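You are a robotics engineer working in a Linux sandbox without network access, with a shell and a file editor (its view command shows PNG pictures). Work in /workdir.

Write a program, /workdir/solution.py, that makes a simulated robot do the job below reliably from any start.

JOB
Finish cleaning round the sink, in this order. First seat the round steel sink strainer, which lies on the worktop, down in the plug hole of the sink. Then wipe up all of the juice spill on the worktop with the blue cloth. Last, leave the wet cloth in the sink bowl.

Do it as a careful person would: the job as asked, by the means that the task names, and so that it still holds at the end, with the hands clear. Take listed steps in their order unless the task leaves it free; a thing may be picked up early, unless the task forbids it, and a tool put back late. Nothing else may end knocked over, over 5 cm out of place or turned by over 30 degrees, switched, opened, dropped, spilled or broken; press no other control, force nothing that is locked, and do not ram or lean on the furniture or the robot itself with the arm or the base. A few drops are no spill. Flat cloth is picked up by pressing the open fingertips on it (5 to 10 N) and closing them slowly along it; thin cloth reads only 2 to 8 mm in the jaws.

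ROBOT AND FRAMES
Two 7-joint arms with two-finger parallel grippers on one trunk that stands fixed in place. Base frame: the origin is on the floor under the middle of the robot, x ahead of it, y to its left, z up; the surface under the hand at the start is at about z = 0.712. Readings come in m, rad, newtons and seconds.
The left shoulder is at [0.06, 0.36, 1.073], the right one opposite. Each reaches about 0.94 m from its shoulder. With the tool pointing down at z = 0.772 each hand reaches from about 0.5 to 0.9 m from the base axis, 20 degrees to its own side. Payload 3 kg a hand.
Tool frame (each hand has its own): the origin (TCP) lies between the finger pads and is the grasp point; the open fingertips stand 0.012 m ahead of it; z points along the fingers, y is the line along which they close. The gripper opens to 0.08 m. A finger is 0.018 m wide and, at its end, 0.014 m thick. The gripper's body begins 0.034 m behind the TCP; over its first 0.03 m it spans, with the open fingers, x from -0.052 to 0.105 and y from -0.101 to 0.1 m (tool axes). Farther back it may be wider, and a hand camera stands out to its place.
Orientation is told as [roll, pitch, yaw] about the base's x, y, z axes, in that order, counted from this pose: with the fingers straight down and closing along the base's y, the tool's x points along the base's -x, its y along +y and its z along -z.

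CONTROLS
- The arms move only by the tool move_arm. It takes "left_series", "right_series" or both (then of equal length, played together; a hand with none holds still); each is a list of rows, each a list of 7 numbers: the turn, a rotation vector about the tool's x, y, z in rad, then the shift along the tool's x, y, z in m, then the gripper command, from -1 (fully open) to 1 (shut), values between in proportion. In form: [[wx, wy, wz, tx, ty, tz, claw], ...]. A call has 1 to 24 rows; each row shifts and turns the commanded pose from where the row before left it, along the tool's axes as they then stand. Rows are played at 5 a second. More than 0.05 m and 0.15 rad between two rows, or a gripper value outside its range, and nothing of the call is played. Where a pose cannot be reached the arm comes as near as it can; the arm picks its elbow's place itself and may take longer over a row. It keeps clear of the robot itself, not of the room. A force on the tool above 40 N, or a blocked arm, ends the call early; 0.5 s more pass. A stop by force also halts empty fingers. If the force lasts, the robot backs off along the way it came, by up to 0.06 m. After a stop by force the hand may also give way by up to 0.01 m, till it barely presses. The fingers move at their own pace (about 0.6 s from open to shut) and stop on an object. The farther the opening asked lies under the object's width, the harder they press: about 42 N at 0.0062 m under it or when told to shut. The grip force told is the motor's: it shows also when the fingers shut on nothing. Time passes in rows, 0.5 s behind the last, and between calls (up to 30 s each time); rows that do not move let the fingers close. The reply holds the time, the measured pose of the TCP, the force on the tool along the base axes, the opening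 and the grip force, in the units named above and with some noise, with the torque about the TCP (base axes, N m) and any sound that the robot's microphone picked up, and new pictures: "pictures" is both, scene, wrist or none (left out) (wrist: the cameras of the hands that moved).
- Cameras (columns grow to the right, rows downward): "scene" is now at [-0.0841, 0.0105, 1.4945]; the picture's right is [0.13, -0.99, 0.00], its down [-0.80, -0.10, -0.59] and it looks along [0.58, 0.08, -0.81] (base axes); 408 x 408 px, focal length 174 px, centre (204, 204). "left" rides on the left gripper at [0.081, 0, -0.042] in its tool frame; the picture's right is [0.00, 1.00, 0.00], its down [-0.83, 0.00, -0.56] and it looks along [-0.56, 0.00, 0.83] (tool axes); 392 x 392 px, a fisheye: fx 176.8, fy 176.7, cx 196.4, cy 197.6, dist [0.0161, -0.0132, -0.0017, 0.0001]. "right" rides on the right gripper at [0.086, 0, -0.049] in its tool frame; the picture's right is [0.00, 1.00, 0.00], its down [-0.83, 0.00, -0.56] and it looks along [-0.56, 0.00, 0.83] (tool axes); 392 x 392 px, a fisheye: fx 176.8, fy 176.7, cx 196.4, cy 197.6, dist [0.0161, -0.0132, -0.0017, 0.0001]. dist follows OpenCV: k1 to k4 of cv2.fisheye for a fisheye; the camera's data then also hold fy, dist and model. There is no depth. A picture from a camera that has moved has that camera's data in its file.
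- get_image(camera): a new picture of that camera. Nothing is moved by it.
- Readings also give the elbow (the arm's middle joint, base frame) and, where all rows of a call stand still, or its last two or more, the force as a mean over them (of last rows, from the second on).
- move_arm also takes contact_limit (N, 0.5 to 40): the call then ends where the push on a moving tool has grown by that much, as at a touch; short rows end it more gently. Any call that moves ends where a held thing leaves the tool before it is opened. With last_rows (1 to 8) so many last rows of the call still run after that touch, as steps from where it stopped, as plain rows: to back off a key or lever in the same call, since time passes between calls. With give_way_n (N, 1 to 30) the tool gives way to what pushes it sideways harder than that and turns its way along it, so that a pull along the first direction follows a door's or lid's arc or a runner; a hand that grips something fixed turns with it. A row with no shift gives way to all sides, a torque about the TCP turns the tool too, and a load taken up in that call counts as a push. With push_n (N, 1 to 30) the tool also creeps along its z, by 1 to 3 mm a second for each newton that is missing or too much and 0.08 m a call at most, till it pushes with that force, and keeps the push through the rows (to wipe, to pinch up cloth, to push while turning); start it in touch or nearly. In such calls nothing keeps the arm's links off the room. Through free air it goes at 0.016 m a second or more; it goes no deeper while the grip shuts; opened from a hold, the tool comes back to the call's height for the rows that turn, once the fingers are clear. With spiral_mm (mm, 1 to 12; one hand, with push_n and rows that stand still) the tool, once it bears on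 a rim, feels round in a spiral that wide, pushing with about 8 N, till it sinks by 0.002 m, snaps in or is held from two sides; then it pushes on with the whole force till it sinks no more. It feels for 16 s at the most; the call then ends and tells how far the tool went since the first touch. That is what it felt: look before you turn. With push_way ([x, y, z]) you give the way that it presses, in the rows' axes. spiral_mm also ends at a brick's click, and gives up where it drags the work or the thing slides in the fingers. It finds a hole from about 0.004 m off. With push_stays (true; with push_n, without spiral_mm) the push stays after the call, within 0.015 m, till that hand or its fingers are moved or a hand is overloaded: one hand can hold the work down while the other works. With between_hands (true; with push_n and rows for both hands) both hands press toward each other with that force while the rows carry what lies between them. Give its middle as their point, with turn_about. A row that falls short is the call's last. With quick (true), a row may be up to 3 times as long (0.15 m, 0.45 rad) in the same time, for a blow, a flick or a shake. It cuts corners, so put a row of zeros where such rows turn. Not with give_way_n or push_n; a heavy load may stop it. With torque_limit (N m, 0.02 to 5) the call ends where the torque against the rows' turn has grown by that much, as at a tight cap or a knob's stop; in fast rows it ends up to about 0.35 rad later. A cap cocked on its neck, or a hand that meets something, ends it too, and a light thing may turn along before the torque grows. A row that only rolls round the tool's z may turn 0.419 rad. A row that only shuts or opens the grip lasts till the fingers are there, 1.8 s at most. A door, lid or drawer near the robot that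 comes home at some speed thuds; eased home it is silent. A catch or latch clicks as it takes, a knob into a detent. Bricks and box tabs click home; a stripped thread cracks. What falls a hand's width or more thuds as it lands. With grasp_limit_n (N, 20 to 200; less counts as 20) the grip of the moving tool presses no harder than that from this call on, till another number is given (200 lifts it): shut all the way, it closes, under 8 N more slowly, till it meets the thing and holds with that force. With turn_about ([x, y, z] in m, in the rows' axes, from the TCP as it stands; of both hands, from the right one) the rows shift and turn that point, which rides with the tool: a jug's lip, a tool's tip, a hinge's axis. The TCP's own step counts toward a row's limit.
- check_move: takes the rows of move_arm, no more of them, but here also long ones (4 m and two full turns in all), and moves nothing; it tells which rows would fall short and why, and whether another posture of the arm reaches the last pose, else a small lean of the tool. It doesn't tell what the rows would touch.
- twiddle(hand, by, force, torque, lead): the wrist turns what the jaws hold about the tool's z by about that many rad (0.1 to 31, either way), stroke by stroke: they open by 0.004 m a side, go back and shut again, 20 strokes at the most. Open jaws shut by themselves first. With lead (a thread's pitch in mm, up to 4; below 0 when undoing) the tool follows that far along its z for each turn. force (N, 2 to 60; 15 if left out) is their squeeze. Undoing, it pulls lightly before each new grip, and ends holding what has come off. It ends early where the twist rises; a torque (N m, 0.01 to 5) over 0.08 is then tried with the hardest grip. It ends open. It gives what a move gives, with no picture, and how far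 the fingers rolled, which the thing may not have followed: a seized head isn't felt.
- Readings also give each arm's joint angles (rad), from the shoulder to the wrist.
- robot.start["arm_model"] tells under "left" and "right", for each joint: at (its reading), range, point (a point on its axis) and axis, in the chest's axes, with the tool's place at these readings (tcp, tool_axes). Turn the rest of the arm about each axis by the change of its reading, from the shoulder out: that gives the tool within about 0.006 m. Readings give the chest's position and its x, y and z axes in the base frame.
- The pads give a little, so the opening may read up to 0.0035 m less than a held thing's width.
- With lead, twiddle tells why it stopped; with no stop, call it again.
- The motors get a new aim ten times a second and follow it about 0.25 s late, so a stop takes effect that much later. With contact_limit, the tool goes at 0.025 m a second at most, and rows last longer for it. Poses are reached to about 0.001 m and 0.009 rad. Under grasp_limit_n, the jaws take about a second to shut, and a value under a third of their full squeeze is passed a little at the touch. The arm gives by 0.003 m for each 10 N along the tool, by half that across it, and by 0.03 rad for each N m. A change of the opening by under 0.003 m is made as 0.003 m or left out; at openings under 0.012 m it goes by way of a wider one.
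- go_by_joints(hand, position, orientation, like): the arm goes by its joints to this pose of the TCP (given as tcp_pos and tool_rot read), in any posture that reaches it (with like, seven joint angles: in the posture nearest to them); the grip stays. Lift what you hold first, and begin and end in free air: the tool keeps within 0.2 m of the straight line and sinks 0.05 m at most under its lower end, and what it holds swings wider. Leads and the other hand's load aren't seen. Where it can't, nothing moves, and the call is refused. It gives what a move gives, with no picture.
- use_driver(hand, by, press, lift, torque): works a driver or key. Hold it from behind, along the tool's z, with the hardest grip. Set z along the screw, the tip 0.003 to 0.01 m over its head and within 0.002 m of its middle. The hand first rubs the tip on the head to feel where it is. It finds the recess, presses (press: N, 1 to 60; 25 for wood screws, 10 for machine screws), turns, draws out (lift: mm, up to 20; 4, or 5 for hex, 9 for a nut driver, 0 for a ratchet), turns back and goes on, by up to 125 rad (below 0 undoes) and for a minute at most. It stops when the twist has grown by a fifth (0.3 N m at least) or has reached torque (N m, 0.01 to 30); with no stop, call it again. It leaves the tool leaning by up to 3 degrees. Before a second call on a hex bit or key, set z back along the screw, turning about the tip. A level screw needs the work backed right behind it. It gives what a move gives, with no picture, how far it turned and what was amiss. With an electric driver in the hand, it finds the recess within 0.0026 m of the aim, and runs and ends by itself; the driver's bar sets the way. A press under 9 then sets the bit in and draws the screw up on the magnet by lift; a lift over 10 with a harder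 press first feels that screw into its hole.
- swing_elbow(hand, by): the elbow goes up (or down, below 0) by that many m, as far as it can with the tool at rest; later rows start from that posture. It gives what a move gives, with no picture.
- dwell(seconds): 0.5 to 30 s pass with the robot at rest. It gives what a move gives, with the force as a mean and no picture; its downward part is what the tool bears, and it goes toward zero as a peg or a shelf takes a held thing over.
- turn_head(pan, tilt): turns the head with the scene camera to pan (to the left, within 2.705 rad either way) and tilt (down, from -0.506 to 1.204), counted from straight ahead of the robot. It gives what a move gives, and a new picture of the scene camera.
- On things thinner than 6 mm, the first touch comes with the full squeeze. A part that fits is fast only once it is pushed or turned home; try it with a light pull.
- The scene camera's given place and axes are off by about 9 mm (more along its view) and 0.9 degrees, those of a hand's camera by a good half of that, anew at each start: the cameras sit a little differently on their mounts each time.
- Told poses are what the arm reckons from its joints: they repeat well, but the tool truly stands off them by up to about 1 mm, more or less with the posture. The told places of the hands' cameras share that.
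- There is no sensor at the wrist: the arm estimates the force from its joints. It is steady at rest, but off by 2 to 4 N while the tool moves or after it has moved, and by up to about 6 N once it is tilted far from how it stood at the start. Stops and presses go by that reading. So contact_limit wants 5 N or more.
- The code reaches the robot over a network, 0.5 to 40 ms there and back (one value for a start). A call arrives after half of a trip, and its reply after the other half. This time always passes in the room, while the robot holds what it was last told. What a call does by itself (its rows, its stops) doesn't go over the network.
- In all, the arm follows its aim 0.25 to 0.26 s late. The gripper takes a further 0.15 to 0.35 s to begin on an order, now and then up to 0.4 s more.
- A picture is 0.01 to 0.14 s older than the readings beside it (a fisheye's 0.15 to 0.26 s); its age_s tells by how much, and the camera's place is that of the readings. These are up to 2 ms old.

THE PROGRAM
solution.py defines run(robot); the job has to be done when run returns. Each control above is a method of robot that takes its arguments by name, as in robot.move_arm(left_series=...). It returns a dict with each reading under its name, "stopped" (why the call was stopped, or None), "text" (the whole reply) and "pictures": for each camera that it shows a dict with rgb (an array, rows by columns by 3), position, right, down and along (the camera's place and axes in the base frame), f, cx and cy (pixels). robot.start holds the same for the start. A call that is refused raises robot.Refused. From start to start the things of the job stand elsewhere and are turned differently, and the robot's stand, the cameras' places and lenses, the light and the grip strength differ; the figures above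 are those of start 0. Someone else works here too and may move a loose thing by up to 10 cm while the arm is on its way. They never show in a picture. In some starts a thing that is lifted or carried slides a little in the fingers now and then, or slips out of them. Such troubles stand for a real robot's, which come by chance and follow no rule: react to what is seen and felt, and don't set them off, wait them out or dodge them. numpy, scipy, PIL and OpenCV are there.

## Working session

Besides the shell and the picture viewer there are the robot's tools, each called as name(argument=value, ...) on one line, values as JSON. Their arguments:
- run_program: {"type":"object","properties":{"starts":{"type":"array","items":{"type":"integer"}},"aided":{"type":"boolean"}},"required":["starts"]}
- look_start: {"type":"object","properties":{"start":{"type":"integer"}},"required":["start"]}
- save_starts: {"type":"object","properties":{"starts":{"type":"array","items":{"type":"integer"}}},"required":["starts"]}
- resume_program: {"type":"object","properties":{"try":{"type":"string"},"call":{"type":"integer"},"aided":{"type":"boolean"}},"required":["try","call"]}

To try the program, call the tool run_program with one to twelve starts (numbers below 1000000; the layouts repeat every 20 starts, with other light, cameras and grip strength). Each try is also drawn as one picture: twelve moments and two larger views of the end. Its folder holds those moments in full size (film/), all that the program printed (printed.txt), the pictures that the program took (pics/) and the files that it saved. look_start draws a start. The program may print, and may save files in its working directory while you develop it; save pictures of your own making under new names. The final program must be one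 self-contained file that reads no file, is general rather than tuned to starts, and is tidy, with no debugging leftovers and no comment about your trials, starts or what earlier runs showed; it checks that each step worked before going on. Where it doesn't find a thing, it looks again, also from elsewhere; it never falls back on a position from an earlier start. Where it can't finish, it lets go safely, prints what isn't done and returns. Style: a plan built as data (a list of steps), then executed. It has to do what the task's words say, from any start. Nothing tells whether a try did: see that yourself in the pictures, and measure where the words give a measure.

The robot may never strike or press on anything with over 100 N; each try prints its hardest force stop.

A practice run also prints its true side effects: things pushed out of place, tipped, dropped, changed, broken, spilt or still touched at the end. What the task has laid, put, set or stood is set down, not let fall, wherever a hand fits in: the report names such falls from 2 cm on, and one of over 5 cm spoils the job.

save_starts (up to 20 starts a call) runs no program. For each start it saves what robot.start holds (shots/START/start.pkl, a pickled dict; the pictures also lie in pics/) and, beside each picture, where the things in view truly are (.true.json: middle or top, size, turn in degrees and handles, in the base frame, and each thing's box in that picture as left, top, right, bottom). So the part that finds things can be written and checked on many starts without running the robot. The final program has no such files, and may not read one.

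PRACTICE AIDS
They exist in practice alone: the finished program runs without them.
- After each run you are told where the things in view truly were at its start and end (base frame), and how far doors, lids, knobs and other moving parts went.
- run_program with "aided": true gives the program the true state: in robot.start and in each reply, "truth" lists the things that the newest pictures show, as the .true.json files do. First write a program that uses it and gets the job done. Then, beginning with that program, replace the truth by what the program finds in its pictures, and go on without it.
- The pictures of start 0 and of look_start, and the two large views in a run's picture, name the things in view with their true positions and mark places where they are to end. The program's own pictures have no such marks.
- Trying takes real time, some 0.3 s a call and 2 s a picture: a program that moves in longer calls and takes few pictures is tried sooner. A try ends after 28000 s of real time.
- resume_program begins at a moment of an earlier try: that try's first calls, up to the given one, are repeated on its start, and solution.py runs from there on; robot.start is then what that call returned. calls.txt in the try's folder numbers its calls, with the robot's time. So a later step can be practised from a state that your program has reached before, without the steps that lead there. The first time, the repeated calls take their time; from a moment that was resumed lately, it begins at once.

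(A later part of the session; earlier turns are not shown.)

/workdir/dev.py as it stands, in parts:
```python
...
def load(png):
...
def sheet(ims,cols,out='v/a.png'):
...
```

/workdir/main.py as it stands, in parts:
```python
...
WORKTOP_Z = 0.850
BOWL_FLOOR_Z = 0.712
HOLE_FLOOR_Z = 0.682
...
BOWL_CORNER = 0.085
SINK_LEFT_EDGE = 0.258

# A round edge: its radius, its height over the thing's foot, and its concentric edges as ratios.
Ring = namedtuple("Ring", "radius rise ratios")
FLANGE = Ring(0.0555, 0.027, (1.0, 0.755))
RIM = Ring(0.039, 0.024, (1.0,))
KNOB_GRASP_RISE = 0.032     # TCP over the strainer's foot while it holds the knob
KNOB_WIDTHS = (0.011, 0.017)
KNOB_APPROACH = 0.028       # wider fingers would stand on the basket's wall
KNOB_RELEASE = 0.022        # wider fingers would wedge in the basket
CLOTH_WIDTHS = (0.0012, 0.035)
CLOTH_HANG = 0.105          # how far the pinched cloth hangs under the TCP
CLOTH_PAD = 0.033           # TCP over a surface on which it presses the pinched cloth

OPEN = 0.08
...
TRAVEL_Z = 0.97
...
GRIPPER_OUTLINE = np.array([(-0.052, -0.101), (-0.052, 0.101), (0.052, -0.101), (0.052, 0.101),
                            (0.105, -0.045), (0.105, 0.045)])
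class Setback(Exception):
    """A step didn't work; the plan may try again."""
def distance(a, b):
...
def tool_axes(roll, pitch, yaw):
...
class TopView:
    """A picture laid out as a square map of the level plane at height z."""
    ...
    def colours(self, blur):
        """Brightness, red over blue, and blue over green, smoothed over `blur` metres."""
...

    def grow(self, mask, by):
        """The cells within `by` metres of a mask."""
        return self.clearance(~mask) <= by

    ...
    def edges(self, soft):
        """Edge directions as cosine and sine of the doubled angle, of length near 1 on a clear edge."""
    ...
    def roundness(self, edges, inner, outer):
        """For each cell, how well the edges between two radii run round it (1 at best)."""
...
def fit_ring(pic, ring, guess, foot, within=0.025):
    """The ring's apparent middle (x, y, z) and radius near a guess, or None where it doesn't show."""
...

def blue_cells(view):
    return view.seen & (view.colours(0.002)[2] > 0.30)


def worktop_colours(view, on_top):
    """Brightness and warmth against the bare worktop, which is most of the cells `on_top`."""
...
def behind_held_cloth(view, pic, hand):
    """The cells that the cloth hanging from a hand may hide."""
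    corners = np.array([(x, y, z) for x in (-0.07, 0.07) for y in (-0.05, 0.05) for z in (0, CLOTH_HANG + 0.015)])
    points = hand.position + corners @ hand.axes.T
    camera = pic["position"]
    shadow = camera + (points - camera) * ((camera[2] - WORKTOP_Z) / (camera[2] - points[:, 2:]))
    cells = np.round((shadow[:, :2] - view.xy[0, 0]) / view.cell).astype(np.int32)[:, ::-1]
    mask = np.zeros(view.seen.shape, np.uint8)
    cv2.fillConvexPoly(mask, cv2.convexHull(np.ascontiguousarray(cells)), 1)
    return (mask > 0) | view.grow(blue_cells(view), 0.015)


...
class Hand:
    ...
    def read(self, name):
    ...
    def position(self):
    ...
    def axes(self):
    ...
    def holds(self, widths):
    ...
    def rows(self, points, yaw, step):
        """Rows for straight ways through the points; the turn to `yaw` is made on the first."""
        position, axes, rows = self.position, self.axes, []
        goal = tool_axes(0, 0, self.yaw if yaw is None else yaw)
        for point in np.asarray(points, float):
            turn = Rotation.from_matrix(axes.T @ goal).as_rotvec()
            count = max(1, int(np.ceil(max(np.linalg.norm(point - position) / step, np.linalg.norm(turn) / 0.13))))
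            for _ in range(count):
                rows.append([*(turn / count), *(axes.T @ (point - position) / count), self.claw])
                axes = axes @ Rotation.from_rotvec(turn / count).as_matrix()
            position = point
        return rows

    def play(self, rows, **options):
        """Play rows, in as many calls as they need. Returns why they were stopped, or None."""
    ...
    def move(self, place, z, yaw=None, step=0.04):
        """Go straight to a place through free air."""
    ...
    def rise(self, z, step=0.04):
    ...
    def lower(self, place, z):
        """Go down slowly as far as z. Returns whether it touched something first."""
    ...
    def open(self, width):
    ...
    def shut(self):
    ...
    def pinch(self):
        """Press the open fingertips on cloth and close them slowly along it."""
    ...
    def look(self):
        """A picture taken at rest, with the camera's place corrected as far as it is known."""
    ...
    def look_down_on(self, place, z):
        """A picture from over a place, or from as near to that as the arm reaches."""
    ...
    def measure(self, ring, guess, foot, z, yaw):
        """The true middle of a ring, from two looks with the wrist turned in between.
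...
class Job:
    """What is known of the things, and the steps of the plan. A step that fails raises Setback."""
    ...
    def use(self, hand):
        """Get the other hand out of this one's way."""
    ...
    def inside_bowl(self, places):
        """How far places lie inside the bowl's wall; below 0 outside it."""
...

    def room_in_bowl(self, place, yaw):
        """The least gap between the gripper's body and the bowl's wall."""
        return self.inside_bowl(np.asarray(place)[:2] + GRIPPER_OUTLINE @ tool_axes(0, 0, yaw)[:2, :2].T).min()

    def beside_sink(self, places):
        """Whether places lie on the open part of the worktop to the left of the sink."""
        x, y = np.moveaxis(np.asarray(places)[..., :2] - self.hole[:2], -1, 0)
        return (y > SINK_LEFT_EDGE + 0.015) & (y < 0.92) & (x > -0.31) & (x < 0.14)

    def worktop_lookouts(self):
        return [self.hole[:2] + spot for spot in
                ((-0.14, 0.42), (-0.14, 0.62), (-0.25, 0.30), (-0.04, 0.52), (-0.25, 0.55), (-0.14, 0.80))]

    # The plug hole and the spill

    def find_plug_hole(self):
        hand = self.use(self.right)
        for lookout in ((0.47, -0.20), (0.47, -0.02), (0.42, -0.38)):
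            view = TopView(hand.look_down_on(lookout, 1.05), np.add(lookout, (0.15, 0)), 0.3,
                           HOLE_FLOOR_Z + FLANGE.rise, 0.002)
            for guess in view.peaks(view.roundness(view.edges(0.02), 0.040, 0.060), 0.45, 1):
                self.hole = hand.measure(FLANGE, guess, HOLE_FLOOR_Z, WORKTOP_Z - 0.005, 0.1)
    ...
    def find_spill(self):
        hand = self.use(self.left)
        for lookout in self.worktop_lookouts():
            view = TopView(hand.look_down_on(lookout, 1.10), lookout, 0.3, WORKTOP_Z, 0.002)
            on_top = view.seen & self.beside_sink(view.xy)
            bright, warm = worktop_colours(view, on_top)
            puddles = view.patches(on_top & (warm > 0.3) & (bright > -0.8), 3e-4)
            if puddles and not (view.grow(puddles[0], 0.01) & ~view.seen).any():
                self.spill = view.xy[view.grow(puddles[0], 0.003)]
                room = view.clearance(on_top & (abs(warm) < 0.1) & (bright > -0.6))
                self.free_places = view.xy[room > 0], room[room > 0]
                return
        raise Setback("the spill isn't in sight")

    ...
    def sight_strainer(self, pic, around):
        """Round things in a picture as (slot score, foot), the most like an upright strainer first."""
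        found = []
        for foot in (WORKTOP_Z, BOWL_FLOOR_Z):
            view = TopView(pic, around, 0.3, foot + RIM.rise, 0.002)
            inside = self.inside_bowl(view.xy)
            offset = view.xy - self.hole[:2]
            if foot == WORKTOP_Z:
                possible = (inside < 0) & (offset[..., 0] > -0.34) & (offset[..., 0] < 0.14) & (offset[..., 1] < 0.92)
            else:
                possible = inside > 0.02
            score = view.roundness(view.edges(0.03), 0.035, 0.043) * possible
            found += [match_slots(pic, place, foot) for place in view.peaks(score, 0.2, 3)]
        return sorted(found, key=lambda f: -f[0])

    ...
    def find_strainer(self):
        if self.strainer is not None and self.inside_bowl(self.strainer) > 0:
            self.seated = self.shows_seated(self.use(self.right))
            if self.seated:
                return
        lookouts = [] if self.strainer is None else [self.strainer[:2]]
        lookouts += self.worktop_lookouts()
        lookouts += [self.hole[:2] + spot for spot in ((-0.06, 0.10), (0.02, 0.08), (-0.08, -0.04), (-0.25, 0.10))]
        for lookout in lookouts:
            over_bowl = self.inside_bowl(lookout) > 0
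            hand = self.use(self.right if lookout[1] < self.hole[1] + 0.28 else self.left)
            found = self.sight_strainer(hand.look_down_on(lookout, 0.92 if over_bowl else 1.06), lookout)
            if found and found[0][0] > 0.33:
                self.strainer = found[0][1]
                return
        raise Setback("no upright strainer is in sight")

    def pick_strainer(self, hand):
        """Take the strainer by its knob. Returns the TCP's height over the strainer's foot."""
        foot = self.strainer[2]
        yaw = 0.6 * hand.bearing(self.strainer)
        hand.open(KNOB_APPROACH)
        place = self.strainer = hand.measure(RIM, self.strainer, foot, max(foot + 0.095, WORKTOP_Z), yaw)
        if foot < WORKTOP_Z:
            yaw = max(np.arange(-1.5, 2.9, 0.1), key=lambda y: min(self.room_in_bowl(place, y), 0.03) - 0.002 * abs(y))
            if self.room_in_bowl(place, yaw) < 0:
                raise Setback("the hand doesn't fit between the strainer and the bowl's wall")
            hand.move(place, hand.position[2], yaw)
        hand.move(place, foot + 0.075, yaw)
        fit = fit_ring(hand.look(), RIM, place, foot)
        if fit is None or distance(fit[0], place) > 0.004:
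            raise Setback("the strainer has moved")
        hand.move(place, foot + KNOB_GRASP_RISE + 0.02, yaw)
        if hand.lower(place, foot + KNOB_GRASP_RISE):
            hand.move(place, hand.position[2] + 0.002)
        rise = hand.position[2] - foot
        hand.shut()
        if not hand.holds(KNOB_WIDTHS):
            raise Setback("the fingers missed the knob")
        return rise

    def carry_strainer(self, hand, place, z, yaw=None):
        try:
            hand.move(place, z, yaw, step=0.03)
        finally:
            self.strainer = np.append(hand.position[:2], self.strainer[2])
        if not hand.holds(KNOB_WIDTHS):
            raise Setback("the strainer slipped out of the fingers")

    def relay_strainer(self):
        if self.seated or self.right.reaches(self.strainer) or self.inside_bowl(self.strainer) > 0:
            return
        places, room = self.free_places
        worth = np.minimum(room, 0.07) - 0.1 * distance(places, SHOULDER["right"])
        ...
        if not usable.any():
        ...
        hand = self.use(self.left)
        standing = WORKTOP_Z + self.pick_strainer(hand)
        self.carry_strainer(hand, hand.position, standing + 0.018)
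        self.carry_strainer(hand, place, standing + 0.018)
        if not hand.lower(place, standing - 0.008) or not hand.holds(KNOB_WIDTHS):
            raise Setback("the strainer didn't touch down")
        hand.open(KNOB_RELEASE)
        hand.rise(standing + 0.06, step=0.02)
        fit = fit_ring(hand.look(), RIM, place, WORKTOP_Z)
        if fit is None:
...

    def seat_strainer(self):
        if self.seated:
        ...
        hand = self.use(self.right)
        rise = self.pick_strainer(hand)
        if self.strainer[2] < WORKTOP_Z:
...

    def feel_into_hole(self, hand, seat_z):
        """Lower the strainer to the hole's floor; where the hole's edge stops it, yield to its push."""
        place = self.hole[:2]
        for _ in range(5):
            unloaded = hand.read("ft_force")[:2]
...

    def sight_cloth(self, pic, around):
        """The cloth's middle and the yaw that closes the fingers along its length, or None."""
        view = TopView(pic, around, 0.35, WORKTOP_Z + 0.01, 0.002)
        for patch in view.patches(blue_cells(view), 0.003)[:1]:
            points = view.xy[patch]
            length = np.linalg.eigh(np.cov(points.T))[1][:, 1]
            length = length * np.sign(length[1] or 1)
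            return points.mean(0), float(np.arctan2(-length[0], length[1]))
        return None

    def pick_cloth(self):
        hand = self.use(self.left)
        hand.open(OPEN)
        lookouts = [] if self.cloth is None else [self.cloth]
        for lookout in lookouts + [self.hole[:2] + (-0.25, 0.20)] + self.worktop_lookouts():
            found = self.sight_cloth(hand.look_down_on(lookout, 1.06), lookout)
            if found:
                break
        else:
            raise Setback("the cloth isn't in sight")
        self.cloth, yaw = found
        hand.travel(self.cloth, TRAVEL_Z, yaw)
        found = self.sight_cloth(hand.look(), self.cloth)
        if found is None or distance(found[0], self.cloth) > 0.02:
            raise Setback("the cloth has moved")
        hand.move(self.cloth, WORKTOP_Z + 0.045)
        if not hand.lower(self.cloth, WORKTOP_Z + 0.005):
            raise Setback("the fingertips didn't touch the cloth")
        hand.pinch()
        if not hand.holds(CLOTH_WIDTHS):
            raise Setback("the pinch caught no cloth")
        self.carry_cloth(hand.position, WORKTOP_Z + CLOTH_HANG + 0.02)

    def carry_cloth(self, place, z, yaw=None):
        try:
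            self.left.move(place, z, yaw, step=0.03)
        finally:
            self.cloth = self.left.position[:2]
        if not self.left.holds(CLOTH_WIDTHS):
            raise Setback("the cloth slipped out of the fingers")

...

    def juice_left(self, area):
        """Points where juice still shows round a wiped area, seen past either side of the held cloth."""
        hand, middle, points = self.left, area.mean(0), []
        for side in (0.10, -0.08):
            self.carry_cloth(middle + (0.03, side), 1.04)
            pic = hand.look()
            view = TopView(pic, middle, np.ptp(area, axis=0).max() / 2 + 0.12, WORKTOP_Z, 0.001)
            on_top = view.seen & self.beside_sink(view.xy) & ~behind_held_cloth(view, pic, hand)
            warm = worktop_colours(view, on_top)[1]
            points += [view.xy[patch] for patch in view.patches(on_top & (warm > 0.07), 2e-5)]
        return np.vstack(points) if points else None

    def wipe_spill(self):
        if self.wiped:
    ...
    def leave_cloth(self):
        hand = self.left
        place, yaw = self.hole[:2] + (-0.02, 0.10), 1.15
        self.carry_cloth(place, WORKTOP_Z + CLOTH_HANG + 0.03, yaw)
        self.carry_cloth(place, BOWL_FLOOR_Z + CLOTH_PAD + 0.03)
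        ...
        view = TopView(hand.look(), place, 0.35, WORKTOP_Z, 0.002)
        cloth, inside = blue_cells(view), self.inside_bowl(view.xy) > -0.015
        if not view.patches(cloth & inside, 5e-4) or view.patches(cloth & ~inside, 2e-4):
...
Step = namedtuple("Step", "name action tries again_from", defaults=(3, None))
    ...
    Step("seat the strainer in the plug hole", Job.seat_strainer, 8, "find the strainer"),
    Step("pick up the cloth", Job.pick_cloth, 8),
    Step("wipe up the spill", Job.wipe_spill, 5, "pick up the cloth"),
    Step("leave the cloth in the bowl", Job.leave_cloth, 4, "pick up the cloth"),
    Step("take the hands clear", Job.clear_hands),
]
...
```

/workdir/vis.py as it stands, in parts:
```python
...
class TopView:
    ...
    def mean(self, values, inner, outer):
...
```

```bash
cd /workdir && cat > marg.py <<'E'
import sys,pickle,re,glob,numpy as np,cv2,dev,main as M
ims=[]
for d in sorted(sum([glob.glob(a) for a in sys.argv[1:]],[])):
    D=pickle.load(open(d+'/data.pkl','rb')); log=open(d+'/log.txt').read()
    hole=np.array([float(x) for x in re.search(r'measure .*-> \[(.*)\]',log).group(1).split()])
    class R: start={}
    J=M.Job(R); J.hole=hole
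    e=[e for e in D if e['step'].startswith('leave')][-1]
    v=M.TopView(e['pic'],hole[:2]+(-0.02,0.10),0.35,M.WORKTOP_Z,0.002)
    b=M.blue_cells(v); ins=J.inside_bowl(v.xy)>-0.015
    bl=v.colours(0.002)[2]
    print(d,'blue in',(b&ins).sum()*4e-6,'out',(b&~ins).sum()*4e-6,'top',np.median(bl[v.seen&J.beside_sink(v.xy)]).round(2),'seat',re.findall(r'0.0160\) -> \((\S+)',log))
    im=dev.gam(dev.top(e['pic'],hole[:2]+(0,0.05),0.25,0.73,0.0016,0)); 
    v2=M.TopView(e['pic'],hole[:2]+(0,0.05),0.25,0.73,0.0016); m=M.blue_cells(v2)[::-1,::-1][:im.shape[0],:im.shape[1]]
    cs,_=cv2.findContours(m.astype(np.uint8),cv2.RETR_LIST,cv2.CHAIN_APPROX_NONE); cv2.drawContours(im,cs,-1,(0,255,255),1)
    ims.append(im)
dev.sheet(ims,4)
E
python3 marg.py 'runs/008_*' 'runs/009_*'; grep -h "!!" runs/009_*/log.txt; grep -h "fit_ring.*None" runs/00[89]_*/log.txt
```

```text
runs/008_start20 blue in 0.003192 out 0.0 top 0.07 seat ['0.7696']
runs/008_start21 blue in 0.00284 out 0.0 top 0.06 seat ['0.7902']
runs/008_start22 blue in 0.002812 out 0.0 top 0.12 seat ['0.7909']
runs/008_start23 blue in 0.00276 out 0.0 top 0.08 seat ['0.7836']
runs/009_start24 blue in 0.002032 out 0.0 top 0.06 seat ['0.7990']
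runs/009_start25 blue in 0.003152 out 0.0 top 0.1 seat ['0.7816']
runs/009_start26 blue in 0.0036799999999999997 out 0.0 top 0.11 seat ['0.7298']
runs/009_start27 blue in 0.0024879999999999998 out 0.0 top 0.05 seat ['0.7445']
runs/009_start28 blue in 0.0033439999999999998 out 0.0 top 0.09 seat ['0.7395']
runs/009_start29 blue in 0.0031999999999999997 out 0.0 top 0.12 seat ['0.7518']
runs/009_start30 blue in 0.002848 out 0.0 top 0.08 seat ['0.7781']
runs/009_start31 blue in 0.003244 out 0.0 top 0.16 seat ['0.7301']
   fit_ring ([0.6479 0.3345 0.85  ] 0.8500) -> None
```

View /workdir/v/a.png

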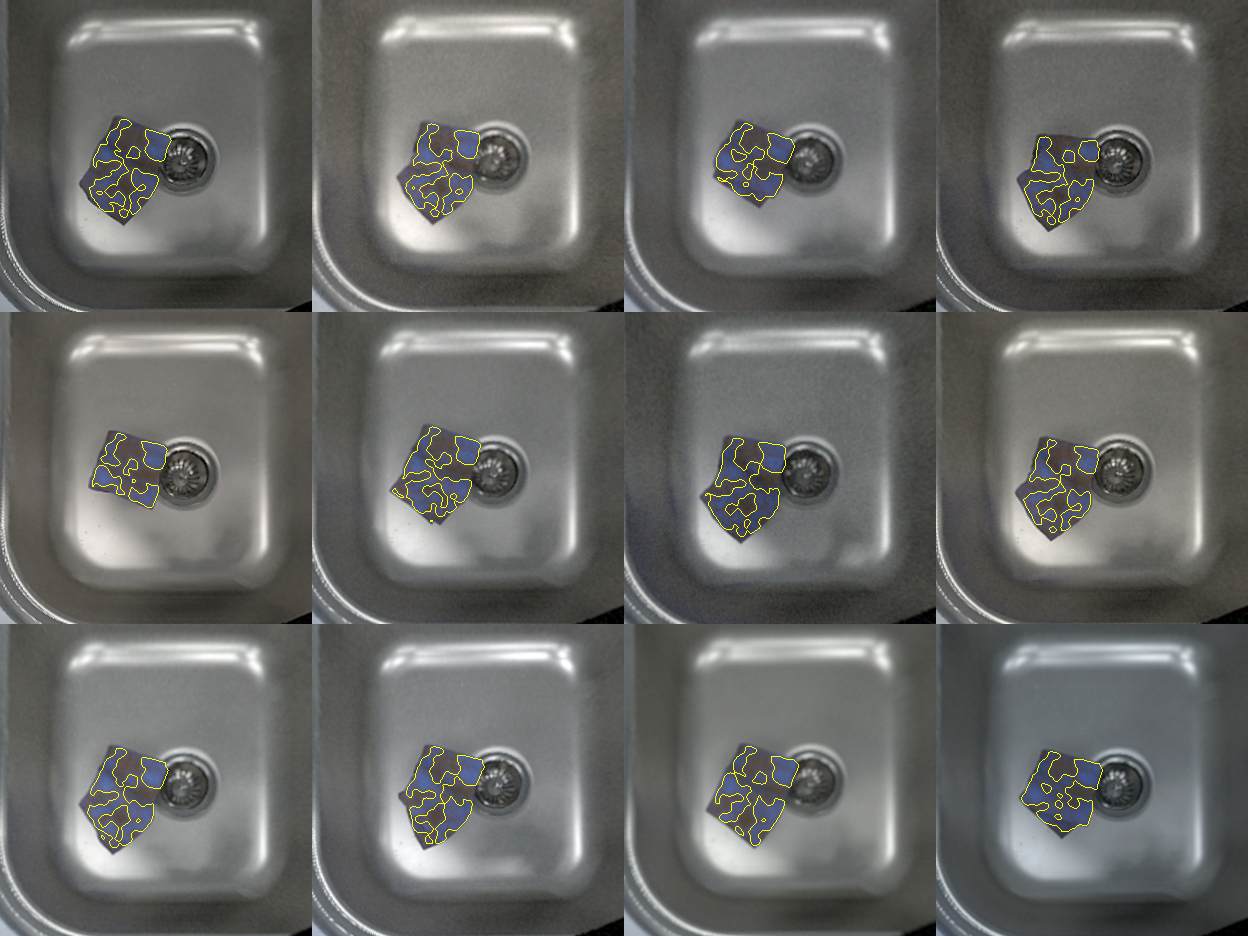

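```bash
cd /workdir && cp main.py main_v1.py && sed -n 14,50p runs/008_start22/log.txt | cut -c1-170; cat > t7.py <<'E'
import pickle,re,glob,numpy as np,cv2,dev,main as M
class R: start={}
J=M.Job(R); J.hole=np.zeros(3)
for p in [(-0.02,0.10),(-0.04,0.10),(-0.04,0.11),(-0.05,0.11),(-0.03,0.12)]:
    print(p,[(y,round(J.room_in_bowl(p,y),3)) for y in (1.15,1.3,1.45,1.57)])
for d in sorted(glob.glob('runs/00[89]_*')):
    D=pickle.load(open(d+'/data.pkl','rb')); log=open(d+'/log.txt').read()
    J.hole=np.array([float(x) for x in re.search(r'measure .*-> \[(.*)\]',log).group(1).split()])
    out=[]
    for e in D:
        if e['step'] in('pick up the cloth',) or e['step'].startswith('leave'):
            v=M.TopView(e['pic'],e['p'][:2],0.35,0.86,0.002); b=v.colours(0.002)[2]
            m=np.median(b[v.seen]); top=b[v.seen&J.beside_sink(v.xy)]
            out.append('med %.2f top %.2f..%.2f max %.2f'%(m,np.median(top),np.percentile(top,99.9),np.percentile(b[v.seen],99.5)))
    print(d[-7:],' | '.join(out))
E
python3 t7.py
```

```text
t 15.9 r 4 [ 0.6537 -0.1501  0.9696] yaw 0.80 F [1.2 2.2 0.8] open 0.0801  
t 18.9 r 12 [ 0.4204 -0.5194  1.0823] yaw 0.00 F [-0.1  2.3  0.5] open 0.0801  
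t 22.1 l 10 [0.5653 0.2735 1.1   ] yaw 0.00 F [ 0.9 -0.3  0.7] open 0.0801  
   look 3 [0. 0. 0.]
== find the strainer
t 24.7 l 1 [0.5666 0.2715 1.06  ] yaw 0.00 F [-1.2  0.6  0.7] open 0.0801  
   look 4 [0. 0. 0.]
   match_slots ([0.6469 0.3303] 0.8500) -> (0.4384 [0.6449 0.3283 0.85  ])
   match_slots ([0.5649 0.2283] 0.8500) -> (0.1261 [0.5589 0.2243 0.85  ])
   match_slots ([0.5269 0.0703] 0.8500) -> (0.1105 [0.5289 0.0723 0.85  ])
   match_slots ([ 0.5449 -0.0277] 0.7120) -> (0.0826 [ 0.5549 -0.0317  0.712 ])
== bring the strainer within the right hand's reach
t 27.4 l 1 [0.5666 0.2715 1.06  ] yaw 0.00 F [-1.2  0.6  0.8] open 0.0284  
t 29.1 l 6 [0.6455 0.3282 0.9706] yaw 0.67 F [-0.2 -1.2  1.7] open 0.0284  
t 30.0 l 1 [0.645  0.3281 0.9446] yaw 0.67 F [0.2 0.5 0.3] open 0.0284  
   look 5 [0. 0. 0.]
   fit_ring ([0.6449 0.3283 0.85  ] 0.8500) -> ([0.648  0.3313 0.874 ] 0.0391)
t 33.9 l 11 [0.6482 0.3317 0.9444] yaw -0.74 F [-1.9 -0.2  1.2] open 0.0284  
   look 6 [0. 0. 0.]
   fit_ring ([0.648  0.3313 0.874 ] 0.8500) -> ([0.646  0.3327 0.874 ] 0.0400)
   measure ([0.6449 0.3283 0.85  ] 0.8500 0.9450 -0.0325) -> [0.6479 0.3345 0.85  ]
t 36.9 l 6 [0.6476 0.3345 0.9251] yaw -0.03 F [-1.5 -0.2  1.1] open 0.0284  
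   look 7 [-0.0023  0.0026  0.0017]
   fit_ring ([0.6479 0.3345 0.85  ] 0.8500) -> None
!! Setback('the strainer has moved')
== find the strainer
t 39.0 l 2 [0.6477 0.3348 0.9699] yaw -0.03 F [-1.3 -0.6 -0.4] open 0.0284  
t 40.1 l 3 [0.6983 0.3342 1.0593] yaw -0.01 F [-1.7  0.1  0.8] open 0.0284  
   look 8 [-0.0023  0.0026  0.0017]
   match_slots ([0.5919 0.3005] 0.8500) -> (0.4538 [0.5899 0.3005 0.85  ])
   match_slots ([0.5699 0.2265] 0.8500) -> (0.1129 [0.5819 0.2385 0.85  ])
   match_slots ([0.7399 0.0845] 0.8500) -> (0.0865 [0.7399 0.0945 0.85  ])
== bring the strainer within the right hand's reach
t 42.8 l 5 [0.5892 0.2998 0.9705] yaw 0.64 F [-0.6 -0.3  0.5] open 0.0284  
t 43.6 l 1 [0.5897 0.3008 0.9447] yaw 0.63 F [-0.7  0.1  0.9] open 0.0284  
   look 9 [-0.0023  0.0026  0.0017]
   fit_ring ([0.5899 0.3005 0.85  ] 0.8500) -> ([0.5914 0.3007 0.874 ] 0.0383)
(-0.02, 0.1) [(1.15, np.float64(0.017)), (1.3, np.float64(0.029)), (1.45, np.float64(0.042)), (1.57, np.float64(0.051))]
(-0.04, 0.1) [(1.15, np.float64(0.017)), (1.3, np.float64(0.027)), (1.45, np.float64(0.035)), (1.57, np.float64(0.04))]
(-0.04, 0.11) [(1.15, np.float64(0.007)), (1.3, np.float64(0.017)), (1.45, np.float64(0.026)), (1.57, np.float64(0.032))]
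(-0.05, 0.11) [(1.15, np.float64(0.006)), (1.3, np.float64(0.014)), (1.45, np.float64(0.021)), (1.57, np.float64(0.026))]
(-0.03, 0.12) [(1.15, np.float64(-0.003)), (1.3, np.float64(0.009)), (1.45, np.float64(0.02)), (1.57, np.float64(0.029))]
start20 med 0.05 top 0.07..0.09 max 0.68 | med 0.07 top 0.07..0.09 max 0.67 | med -0.01 top 0.07..0.09 max 0.43
start21 med 0.05 top 0.06..0.08 max 0.67 | med 0.06 top 0.06..0.08 max 0.67 | med -0.02 top 0.06..0.08 max 0.41
start22 med 0.10 top 0.11..0.13 max 0.73 | med 0.11 top 0.12..0.14 max 0.72 | med 0.02 top 0.12..0.14 max 0.44
start23 med 0.06 top 0.08..0.10 max 0.69 | med 0.07 top 0.08..0.10 max 0.69 | med -0.01 top 0.08..0.10 max 0.42
start24 med 0.05 top 0.06..0.07 max 0.67 | med 0.06 top 0.06..0.07 max 0.66 | med -0.03 top 0.06..0.07 max 0.38
start25 med 0.08 top 0.09..0.11 max 0.70 | med 0.09 top 0.10..0.11 max 0.70 | med 0.00 top 0.10..0.11 max 0.44
start26 med 0.09 top 0.10..0.13 max 0.71 | med 0.10 top 0.11..0.13 max 0.71 | med 0.02 top 0.11..0.13 max 0.46
start27 med 0.03 top 0.05..0.06 max 0.65 | med 0.04 top 0.05..0.07 max 0.65 | med -0.04 top 0.05..0.06 max 0.39
start28 med 0.08 top 0.09..0.11 max 0.70 | med 0.09 top 0.09..0.11 max 0.70 | med 0.01 top 0.09..0.11 max 0.44
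start29 med 0.10 top 0.12..0.14 max 0.72 | med 0.11 top 0.12..0.14 max 0.72 | med 0.03 top 0.12..0.14 max 0.45
start30 med 0.07 top 0.08..0.09 max 0.69 | med 0.08 top 0.08..0.10 max 0.68 | med -0.01 top 0.08..0.09 max 0.43
start31 med 0.14 top 0.16..0.17 max 0.77 | med 0.15 top 0.16..0.18 max 0.76 | med 0.06 top 0.16..0.17 max 0.48
```

```bash
cd /workdir && python3 - <<'E'
s=open('main.py').read()
def rep(a,b,n=1):
    global s
    assert s.count(a)==n,(s.count(a),a)
    s=s.replace(a,b)

rep('''SINK_LEFT_EDGE = 0.258
''','''SINK_LEFT_EDGE = 0.258
WORKTOP_X, WORKTOP_LEFT = (-0.33, 0.14), 0.92      # its open part, in front of the tap and the wall
''')
rep('''    def grow(self, mask, by):''','''    def cells(self, places):
        """Row and column of each place."""
        return np.round((places[:, :2] - self.xy[0, 0]) / self.cell).astype(np.int32)

    def grow(self, mask, by):''')
rep('''def blue_cells(view):
    return view.seen & (view.colours(0.002)[2] > 0.30)
''','''def cloth_cells(view):
    """The blue cells, with the stains between them."""
    blue = view.colours(0.002)[2]
    blue = view.seen & (blue > np.median(blue[view.seen]) + 0.2)
    return view.seen & ~view.grow(~view.grow(blue, 0.02), 0.02)
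''')
rep('''    cells = np.round((shadow[:, :2] - view.xy[0, 0]) / view.cell).astype(np.int32)[:, ::-1]
    mask = np.zeros(view.seen.shape, np.uint8)
    cv2.fillConvexPoly(mask, cv2.convexHull(np.ascontiguousarray(cells)), 1)
    return (mask > 0) | view.grow(blue_cells(view), 0.015)
''','''    mask = np.zeros(view.seen.shape, np.uint8)
    cv2.fillConvexPoly(mask, cv2.convexHull(view.cells(shadow)[:, ::-1].copy()), 1)
    return (mask > 0) | view.grow(cloth_cells(view), 0.015)
''')
a=s.index('    def room_in_bowl'); b=s.index('    # The plug hole and the spill')
s=s[:a]+'''    def yaw_in_bowl(self, hand, place):
        """A yaw at which the gripper's body stays clear of the bowl's wall."""
        def room(yaw):
            return self.inside_bowl(place[:2] + GRIPPER_OUTLINE @ tool_axes(0, 0, yaw)[:2, :2].T).min()

        bearing = hand.bearing(place)
        yaw = max(bearing + np.linspace(-2.2, 2.2, 45), key=lambda y: min(room(y), 0.03) - 0.002 * abs(y - bearing))
        if room(yaw) < 0:
            raise Setback("the hand doesn't fit beside the bowl's wall")
        return yaw

    def on_worktop(self, places):
        x, y = np.moveaxis(np.asarray(places)[..., :2] - self.hole[:2], -1, 0)
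        return (self.inside_bowl(places) < 0) & (x > WORKTOP_X[0]) & (x < WORKTOP_X[1]) & (y < WORKTOP_LEFT)

    def beside_sink(self, places):
        """Whether places lie on the worktop, clear of its front edge and to the left of the sink."""
        x, y = np.moveaxis(np.asarray(places)[..., :2] - self.hole[:2], -1, 0)
        return self.on_worktop(places) & (x > WORKTOP_X[0] + 0.02) & (y > SINK_LEFT_EDGE + 0.015)

    def on_surface(self, places, z):
        """Whether places lie on the surface at that height: the worktop or the bowl's floor."""
        return self.on_worktop(places) if z == WORKTOP_Z else self.inside_bowl(places) > 0.02

    def lookouts(self, spots, last=None):
        """Places to look down on; where the thing was met before, that place and those near it come first."""
        places = [self.hole[:2] + spot for spot in spots]
        return places if last is None else sorted([last[:2], *places], key=lambda p: distance(p, last))

'''+s[b:]
rep('''
# A round edge:''','''# Places to look down on when searching, counted from the plug hole (m).
WORKTOP_SPOTS = [(-0.13, 0.42), (-0.13, 0.62), (-0.25, 0.30), (-0.02, 0.52), (-0.25, 0.55), (-0.13, 0.80)]
SINK_SPOTS = [(-0.25, 0.15), (-0.06, 0.10), (0.02, 0.08), (-0.08, -0.04), (-0.25, -0.05)]

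# A round edge:''')
rep('''        for lookout in self.worktop_lookouts():
            view = TopView(hand.look_down_on(lookout, 1.10)''','''        for lookout in self.lookouts(WORKTOP_SPOTS):
            view = TopView(hand.look_down_on(lookout, 1.10)''')
rep('''            inside = self.inside_bowl(view.xy)
            offset = view.xy - self.hole[:2]
            if foot == WORKTOP_Z:
                possible = (inside < 0) & (offset[..., 0] > -0.34) & (offset[..., 0] < 0.14) & (offset[..., 1] < 0.92)
            else:
                possible = inside > 0.02
            score = view.roundness(view.edges(0.03), 0.035, 0.043) * possible
''','''            score = view.roundness(view.edges(0.03), 0.035, 0.043) * self.on_surface(view.xy, foot)
''')
rep('''        lookouts = [] if self.strainer is None else [self.strainer[:2]]
        lookouts += self.worktop_lookouts()
        lookouts += [self.hole[:2] + spot for spot in ((-0.06, 0.10), (0.02, 0.08), (-0.08, -0.04), (-0.25, 0.10))]
        for lookout in lookouts:
''','''        for lookout in self.lookouts(WORKTOP_SPOTS + SINK_SPOTS, self.strainer):
''')
a=s.index('    def pick_strainer'); b=s.index('    def carry_strainer')
s=s[:a]+'''    def pick_strainer(self, hand):
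        """Take the strainer by its knob."""
        foot = self.strainer[2]
        yaw = 0.6 * hand.bearing(self.strainer)
        hand.open(KNOB_APPROACH)
        place = self.strainer = hand.measure(RIM, self.strainer, foot, max(foot + 0.095, WORKTOP_Z), yaw)
        if foot < WORKTOP_Z:
            yaw = self.yaw_in_bowl(hand, place)
            hand.move(place, hand.position[2], yaw)
        hand.move(place, foot + 0.075, yaw)
        fit = fit_ring(hand.look(), RIM, place, foot)
        if fit is None or distance(fit[0], place) > 0.005:
            raise Setback("the strainer has moved")
        hand.move(place, foot + KNOB_GRASP_RISE + 0.025)
        if hand.lower(place, (foot if foot == WORKTOP_Z else HOLE_FLOOR_Z) + KNOB_GRASP_RISE):
            hand.move(place, hand.position[2] + 0.002)
        hand.shut()
        if not hand.holds(KNOB_WIDTHS):
            raise Setback("the fingers missed the knob")

'''+s[b:]
rep('''        standing = WORKTOP_Z + self.pick_strainer(hand)
        self.carry_strainer(hand, hand.position, standing + 0.018)
        self.carry_strainer(hand, place, standing + 0.018)
''','''        self.pick_strainer(hand)
        standing, z = WORKTOP_Z + KNOB_GRASP_RISE, hand.position[2] + 0.018
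        self.carry_strainer(hand, hand.position, z)
        self.carry_strainer(hand, place, z)
''')
a=s.index('        rise = self.pick_strainer(hand)'); b=s.index('        hand.open(KNOB_RELEASE)\n        hand.rise(BOWL')
s=s[:a]+'''        self.pick_strainer(hand)
        z = max(hand.position[2], self.strainer[2] + KNOB_GRASP_RISE) + 0.025
        self.carry_strainer(hand, hand.position, z)
        self.carry_strainer(hand, self.hole, z, 0.0 if z > WORKTOP_Z else None)
        self.carry_strainer(hand, self.hole, BOWL_FLOOR_Z + KNOB_GRASP_RISE + 0.005)
        self.feel_into_hole(hand)
'''+s[b:]
rep('''    def feel_into_hole(self, hand, seat_z):''','''    def feel_into_hole(self, hand):''')
rep('''        place = self.hole[:2]
        for _ in range(5):''','''        place, seat_z = self.hole[:2], HOLE_FLOOR_Z + KNOB_GRASP_RISE
        for _ in range(5):''')
a=s.index('    def sight_cloth'); b=s.index('    def carry_cloth')
s=s[:a]+'''    def sight_cloth(self, pic, around):
        """Points of the cloth and the height of the surface that they lie on, or None."""
        for z in (WORKTOP_Z, BOWL_FLOOR_Z):
            view = TopView(pic, around, 0.35, z + 0.01, 0.002)
            for patch in view.patches(cloth_cells(view) & self.on_surface(view.xy, z), 0.002):
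                return view.xy[patch], z
        return None

    def find_cloth(self):
        hand = self.use(self.left)
        for lookout in self.lookouts(SINK_SPOTS[:2] + WORKTOP_SPOTS, self.cloth):
            found = self.sight_cloth(hand.look_down_on(lookout, 1.06), lookout)
            if found:
                self.cloth = found[0].mean(0)
                return
        raise Setback("the cloth isn't in sight")

    def pick_cloth(self):
        """Pinch the cloth in its middle, with the fingers closing along its length."""
        hand = self.left
        hand.open(OPEN)
        found = self.sight_cloth(hand.look_down_on(self.cloth, TRAVEL_Z), self.cloth)
        if found is None:
            raise Setback("the cloth has moved")
        points, z = found
        place = self.cloth = points.mean(0)
        along_x, along_y = np.linalg.eigh(np.cov(points.T))[1][:, 1]
        yaw = -np.arctan(along_x / (along_y or 1e-9)) if z == WORKTOP_Z else self.yaw_in_bowl(hand, place)
        hand.move(place, TRAVEL_Z, yaw)
        hand.move(place, z + 0.07)
        view = TopView(hand.look(), place, 0.4, z + 0.01, 0.002)
        cells = tuple(view.cells(points).T)
        if cloth_cells(view)[cells].sum() < 0.7 * view.seen[cells].sum():
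            raise Setback("the cloth has moved")
        if not hand.lower(place, z + 0.005):
            raise Setback("the fingertips didn't touch the cloth")
        hand.pinch()
        if not hand.holds(CLOTH_WIDTHS):
            raise Setback("the pinch caught no cloth")
        self.carry_cloth(hand.position, CLOTH_CARRY_Z)

'''+s[b:]
s=s.replace('WORKTOP_Z + CLOTH_HANG + 0.02','CLOTH_CARRY_Z').replace('WORKTOP_Z + CLOTH_HANG + 0.03','CLOTH_CARRY_Z')
rep('''CLOTH_PAD = 0.033 ''','''CLOTH_CARRY_Z = WORKTOP_Z + CLOTH_HANG + 0.02
CLOTH_PAD = 0.033 ''')
a=s.index('    def juice_left'); b=s.index('    def wipe_spill')
s=s[:a]+'''    def juice_left(self, area):
        """Points where juice still shows round a wiped area, seen with the cloth held beyond it."""
        hand, middle = self.left, area.mean(0)
        self.carry_cloth(middle + (0.03, np.ptp(area[:, 1]) / 2 + 0.15), 1.04, 1.4)
        pic = hand.look()
        view = TopView(pic, middle, np.ptp(area, axis=0).max() / 2 + 0.12, WORKTOP_Z, 0.001)
        on_top = view.seen & self.beside_sink(view.xy) & ~behind_held_cloth(view, pic, hand)
        patches = view.patches(on_top & (worktop_colours(view, on_top)[1] > 0.07), 2e-5)
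        return view.xy[np.any(patches, axis=0)] if patches else None

'''+s[b:]
rep('''self.hole[:2] + (-0.02, 0.10), 1.15''','''self.hole[:2] + (-0.04, 0.11), 1.45''')
rep('''        cloth, inside = blue_cells(view),''','''        cloth, inside = cloth_cells(view),''')
rep('''    Step("pick up the cloth", Job.pick_cloth, 8),
    Step("wipe up the spill", Job.wipe_spill, 5, "pick up the cloth"),
    Step("leave the cloth in the bowl", Job.leave_cloth, 4, "pick up the cloth"),
''','''    Step("find the cloth", Job.find_cloth, 2),
    Step("pick up the cloth", Job.pick_cloth, 8, "find the cloth"),
    Step("wipe up the spill", Job.wipe_spill, 5, "find the cloth"),
    Step("leave the cloth in the bowl", Job.leave_cloth, 4, "find the cloth"),
''')
# turn about the vertical by the plain difference of the yaws, so the wrist never goes the other way round
rep('''        goal = tool_axes(0, 0, self.yaw if yaw is None else yaw)
        for point in np.asarray(points, float):
            turn = Rotation.from_matrix(axes.T @ goal).as_rotvec()
''','''        goal = tool_axes(0, 0, self.yaw if yaw is None else yaw)
        for point in np.asarray(points, float):
            turn = Rotation.from_matrix(axes.T @ goal).as_rotvec()
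''')
open('main.py','w').write(s)
E
grep -n "blue_cells\|worktop_lookouts\|room_in_bowl" main.py
cat > inj.py <<'E'

# ---- development only: drop things on purpose
import zlib as _z
def _drop(hand, goal, yaw, frac, width):
    rows = hand.rows([goal], yaw, 0.03)
    k = min(len(rows) - 1, int(frac * len(rows)))
    rows = rows[:k + 2]
    while len(rows) < k + 3: rows.append([0] * 7)
    for r in rows[k:]: r[6] = 1 - 2 * width / OPEN
    hand.play(rows); hand.play([[0] * 6 + [1.0]])
    print('INJECT drop near', np.round(hand.position, 3))
_F = {}
_cs = Job.carry_strainer
def _cs2(self, hand, place, z, yaw=None):
    if _F.get('s') is not None and hand is self.right and place is self.hole and z > 0.85:
        f = _F.pop('s'); _drop(hand, (place[0], place[1], z), yaw, f, 0.022)
        self.strainer = np.append(hand.position[:2], self.strainer[2]); raise Setback('injected slip')
    return _cs(self, hand, place, z, yaw)
Job.carry_strainer = _cs2
E
cat > inj_s.py <<'E'
PLAN = [s for s in PLAN if 'cloth' not in s.name and 'wipe' not in s.name]
_run2 = run
def run(robot):
    h = _z.crc32(robot.start['pictures']['scene']['rgb'].tobytes())
    _F['s'] = np.random.RandomState(h).uniform(0.1, 0.9); print('frac', round(_F['s'], 2))
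    _run2(robot)
E
cat main.py wrap.py inj.py inj_s.py > solution.py; python3 -m pyflakes main.py 2>&1 | head
```

```text
python3.13: No module named pyflakes
```

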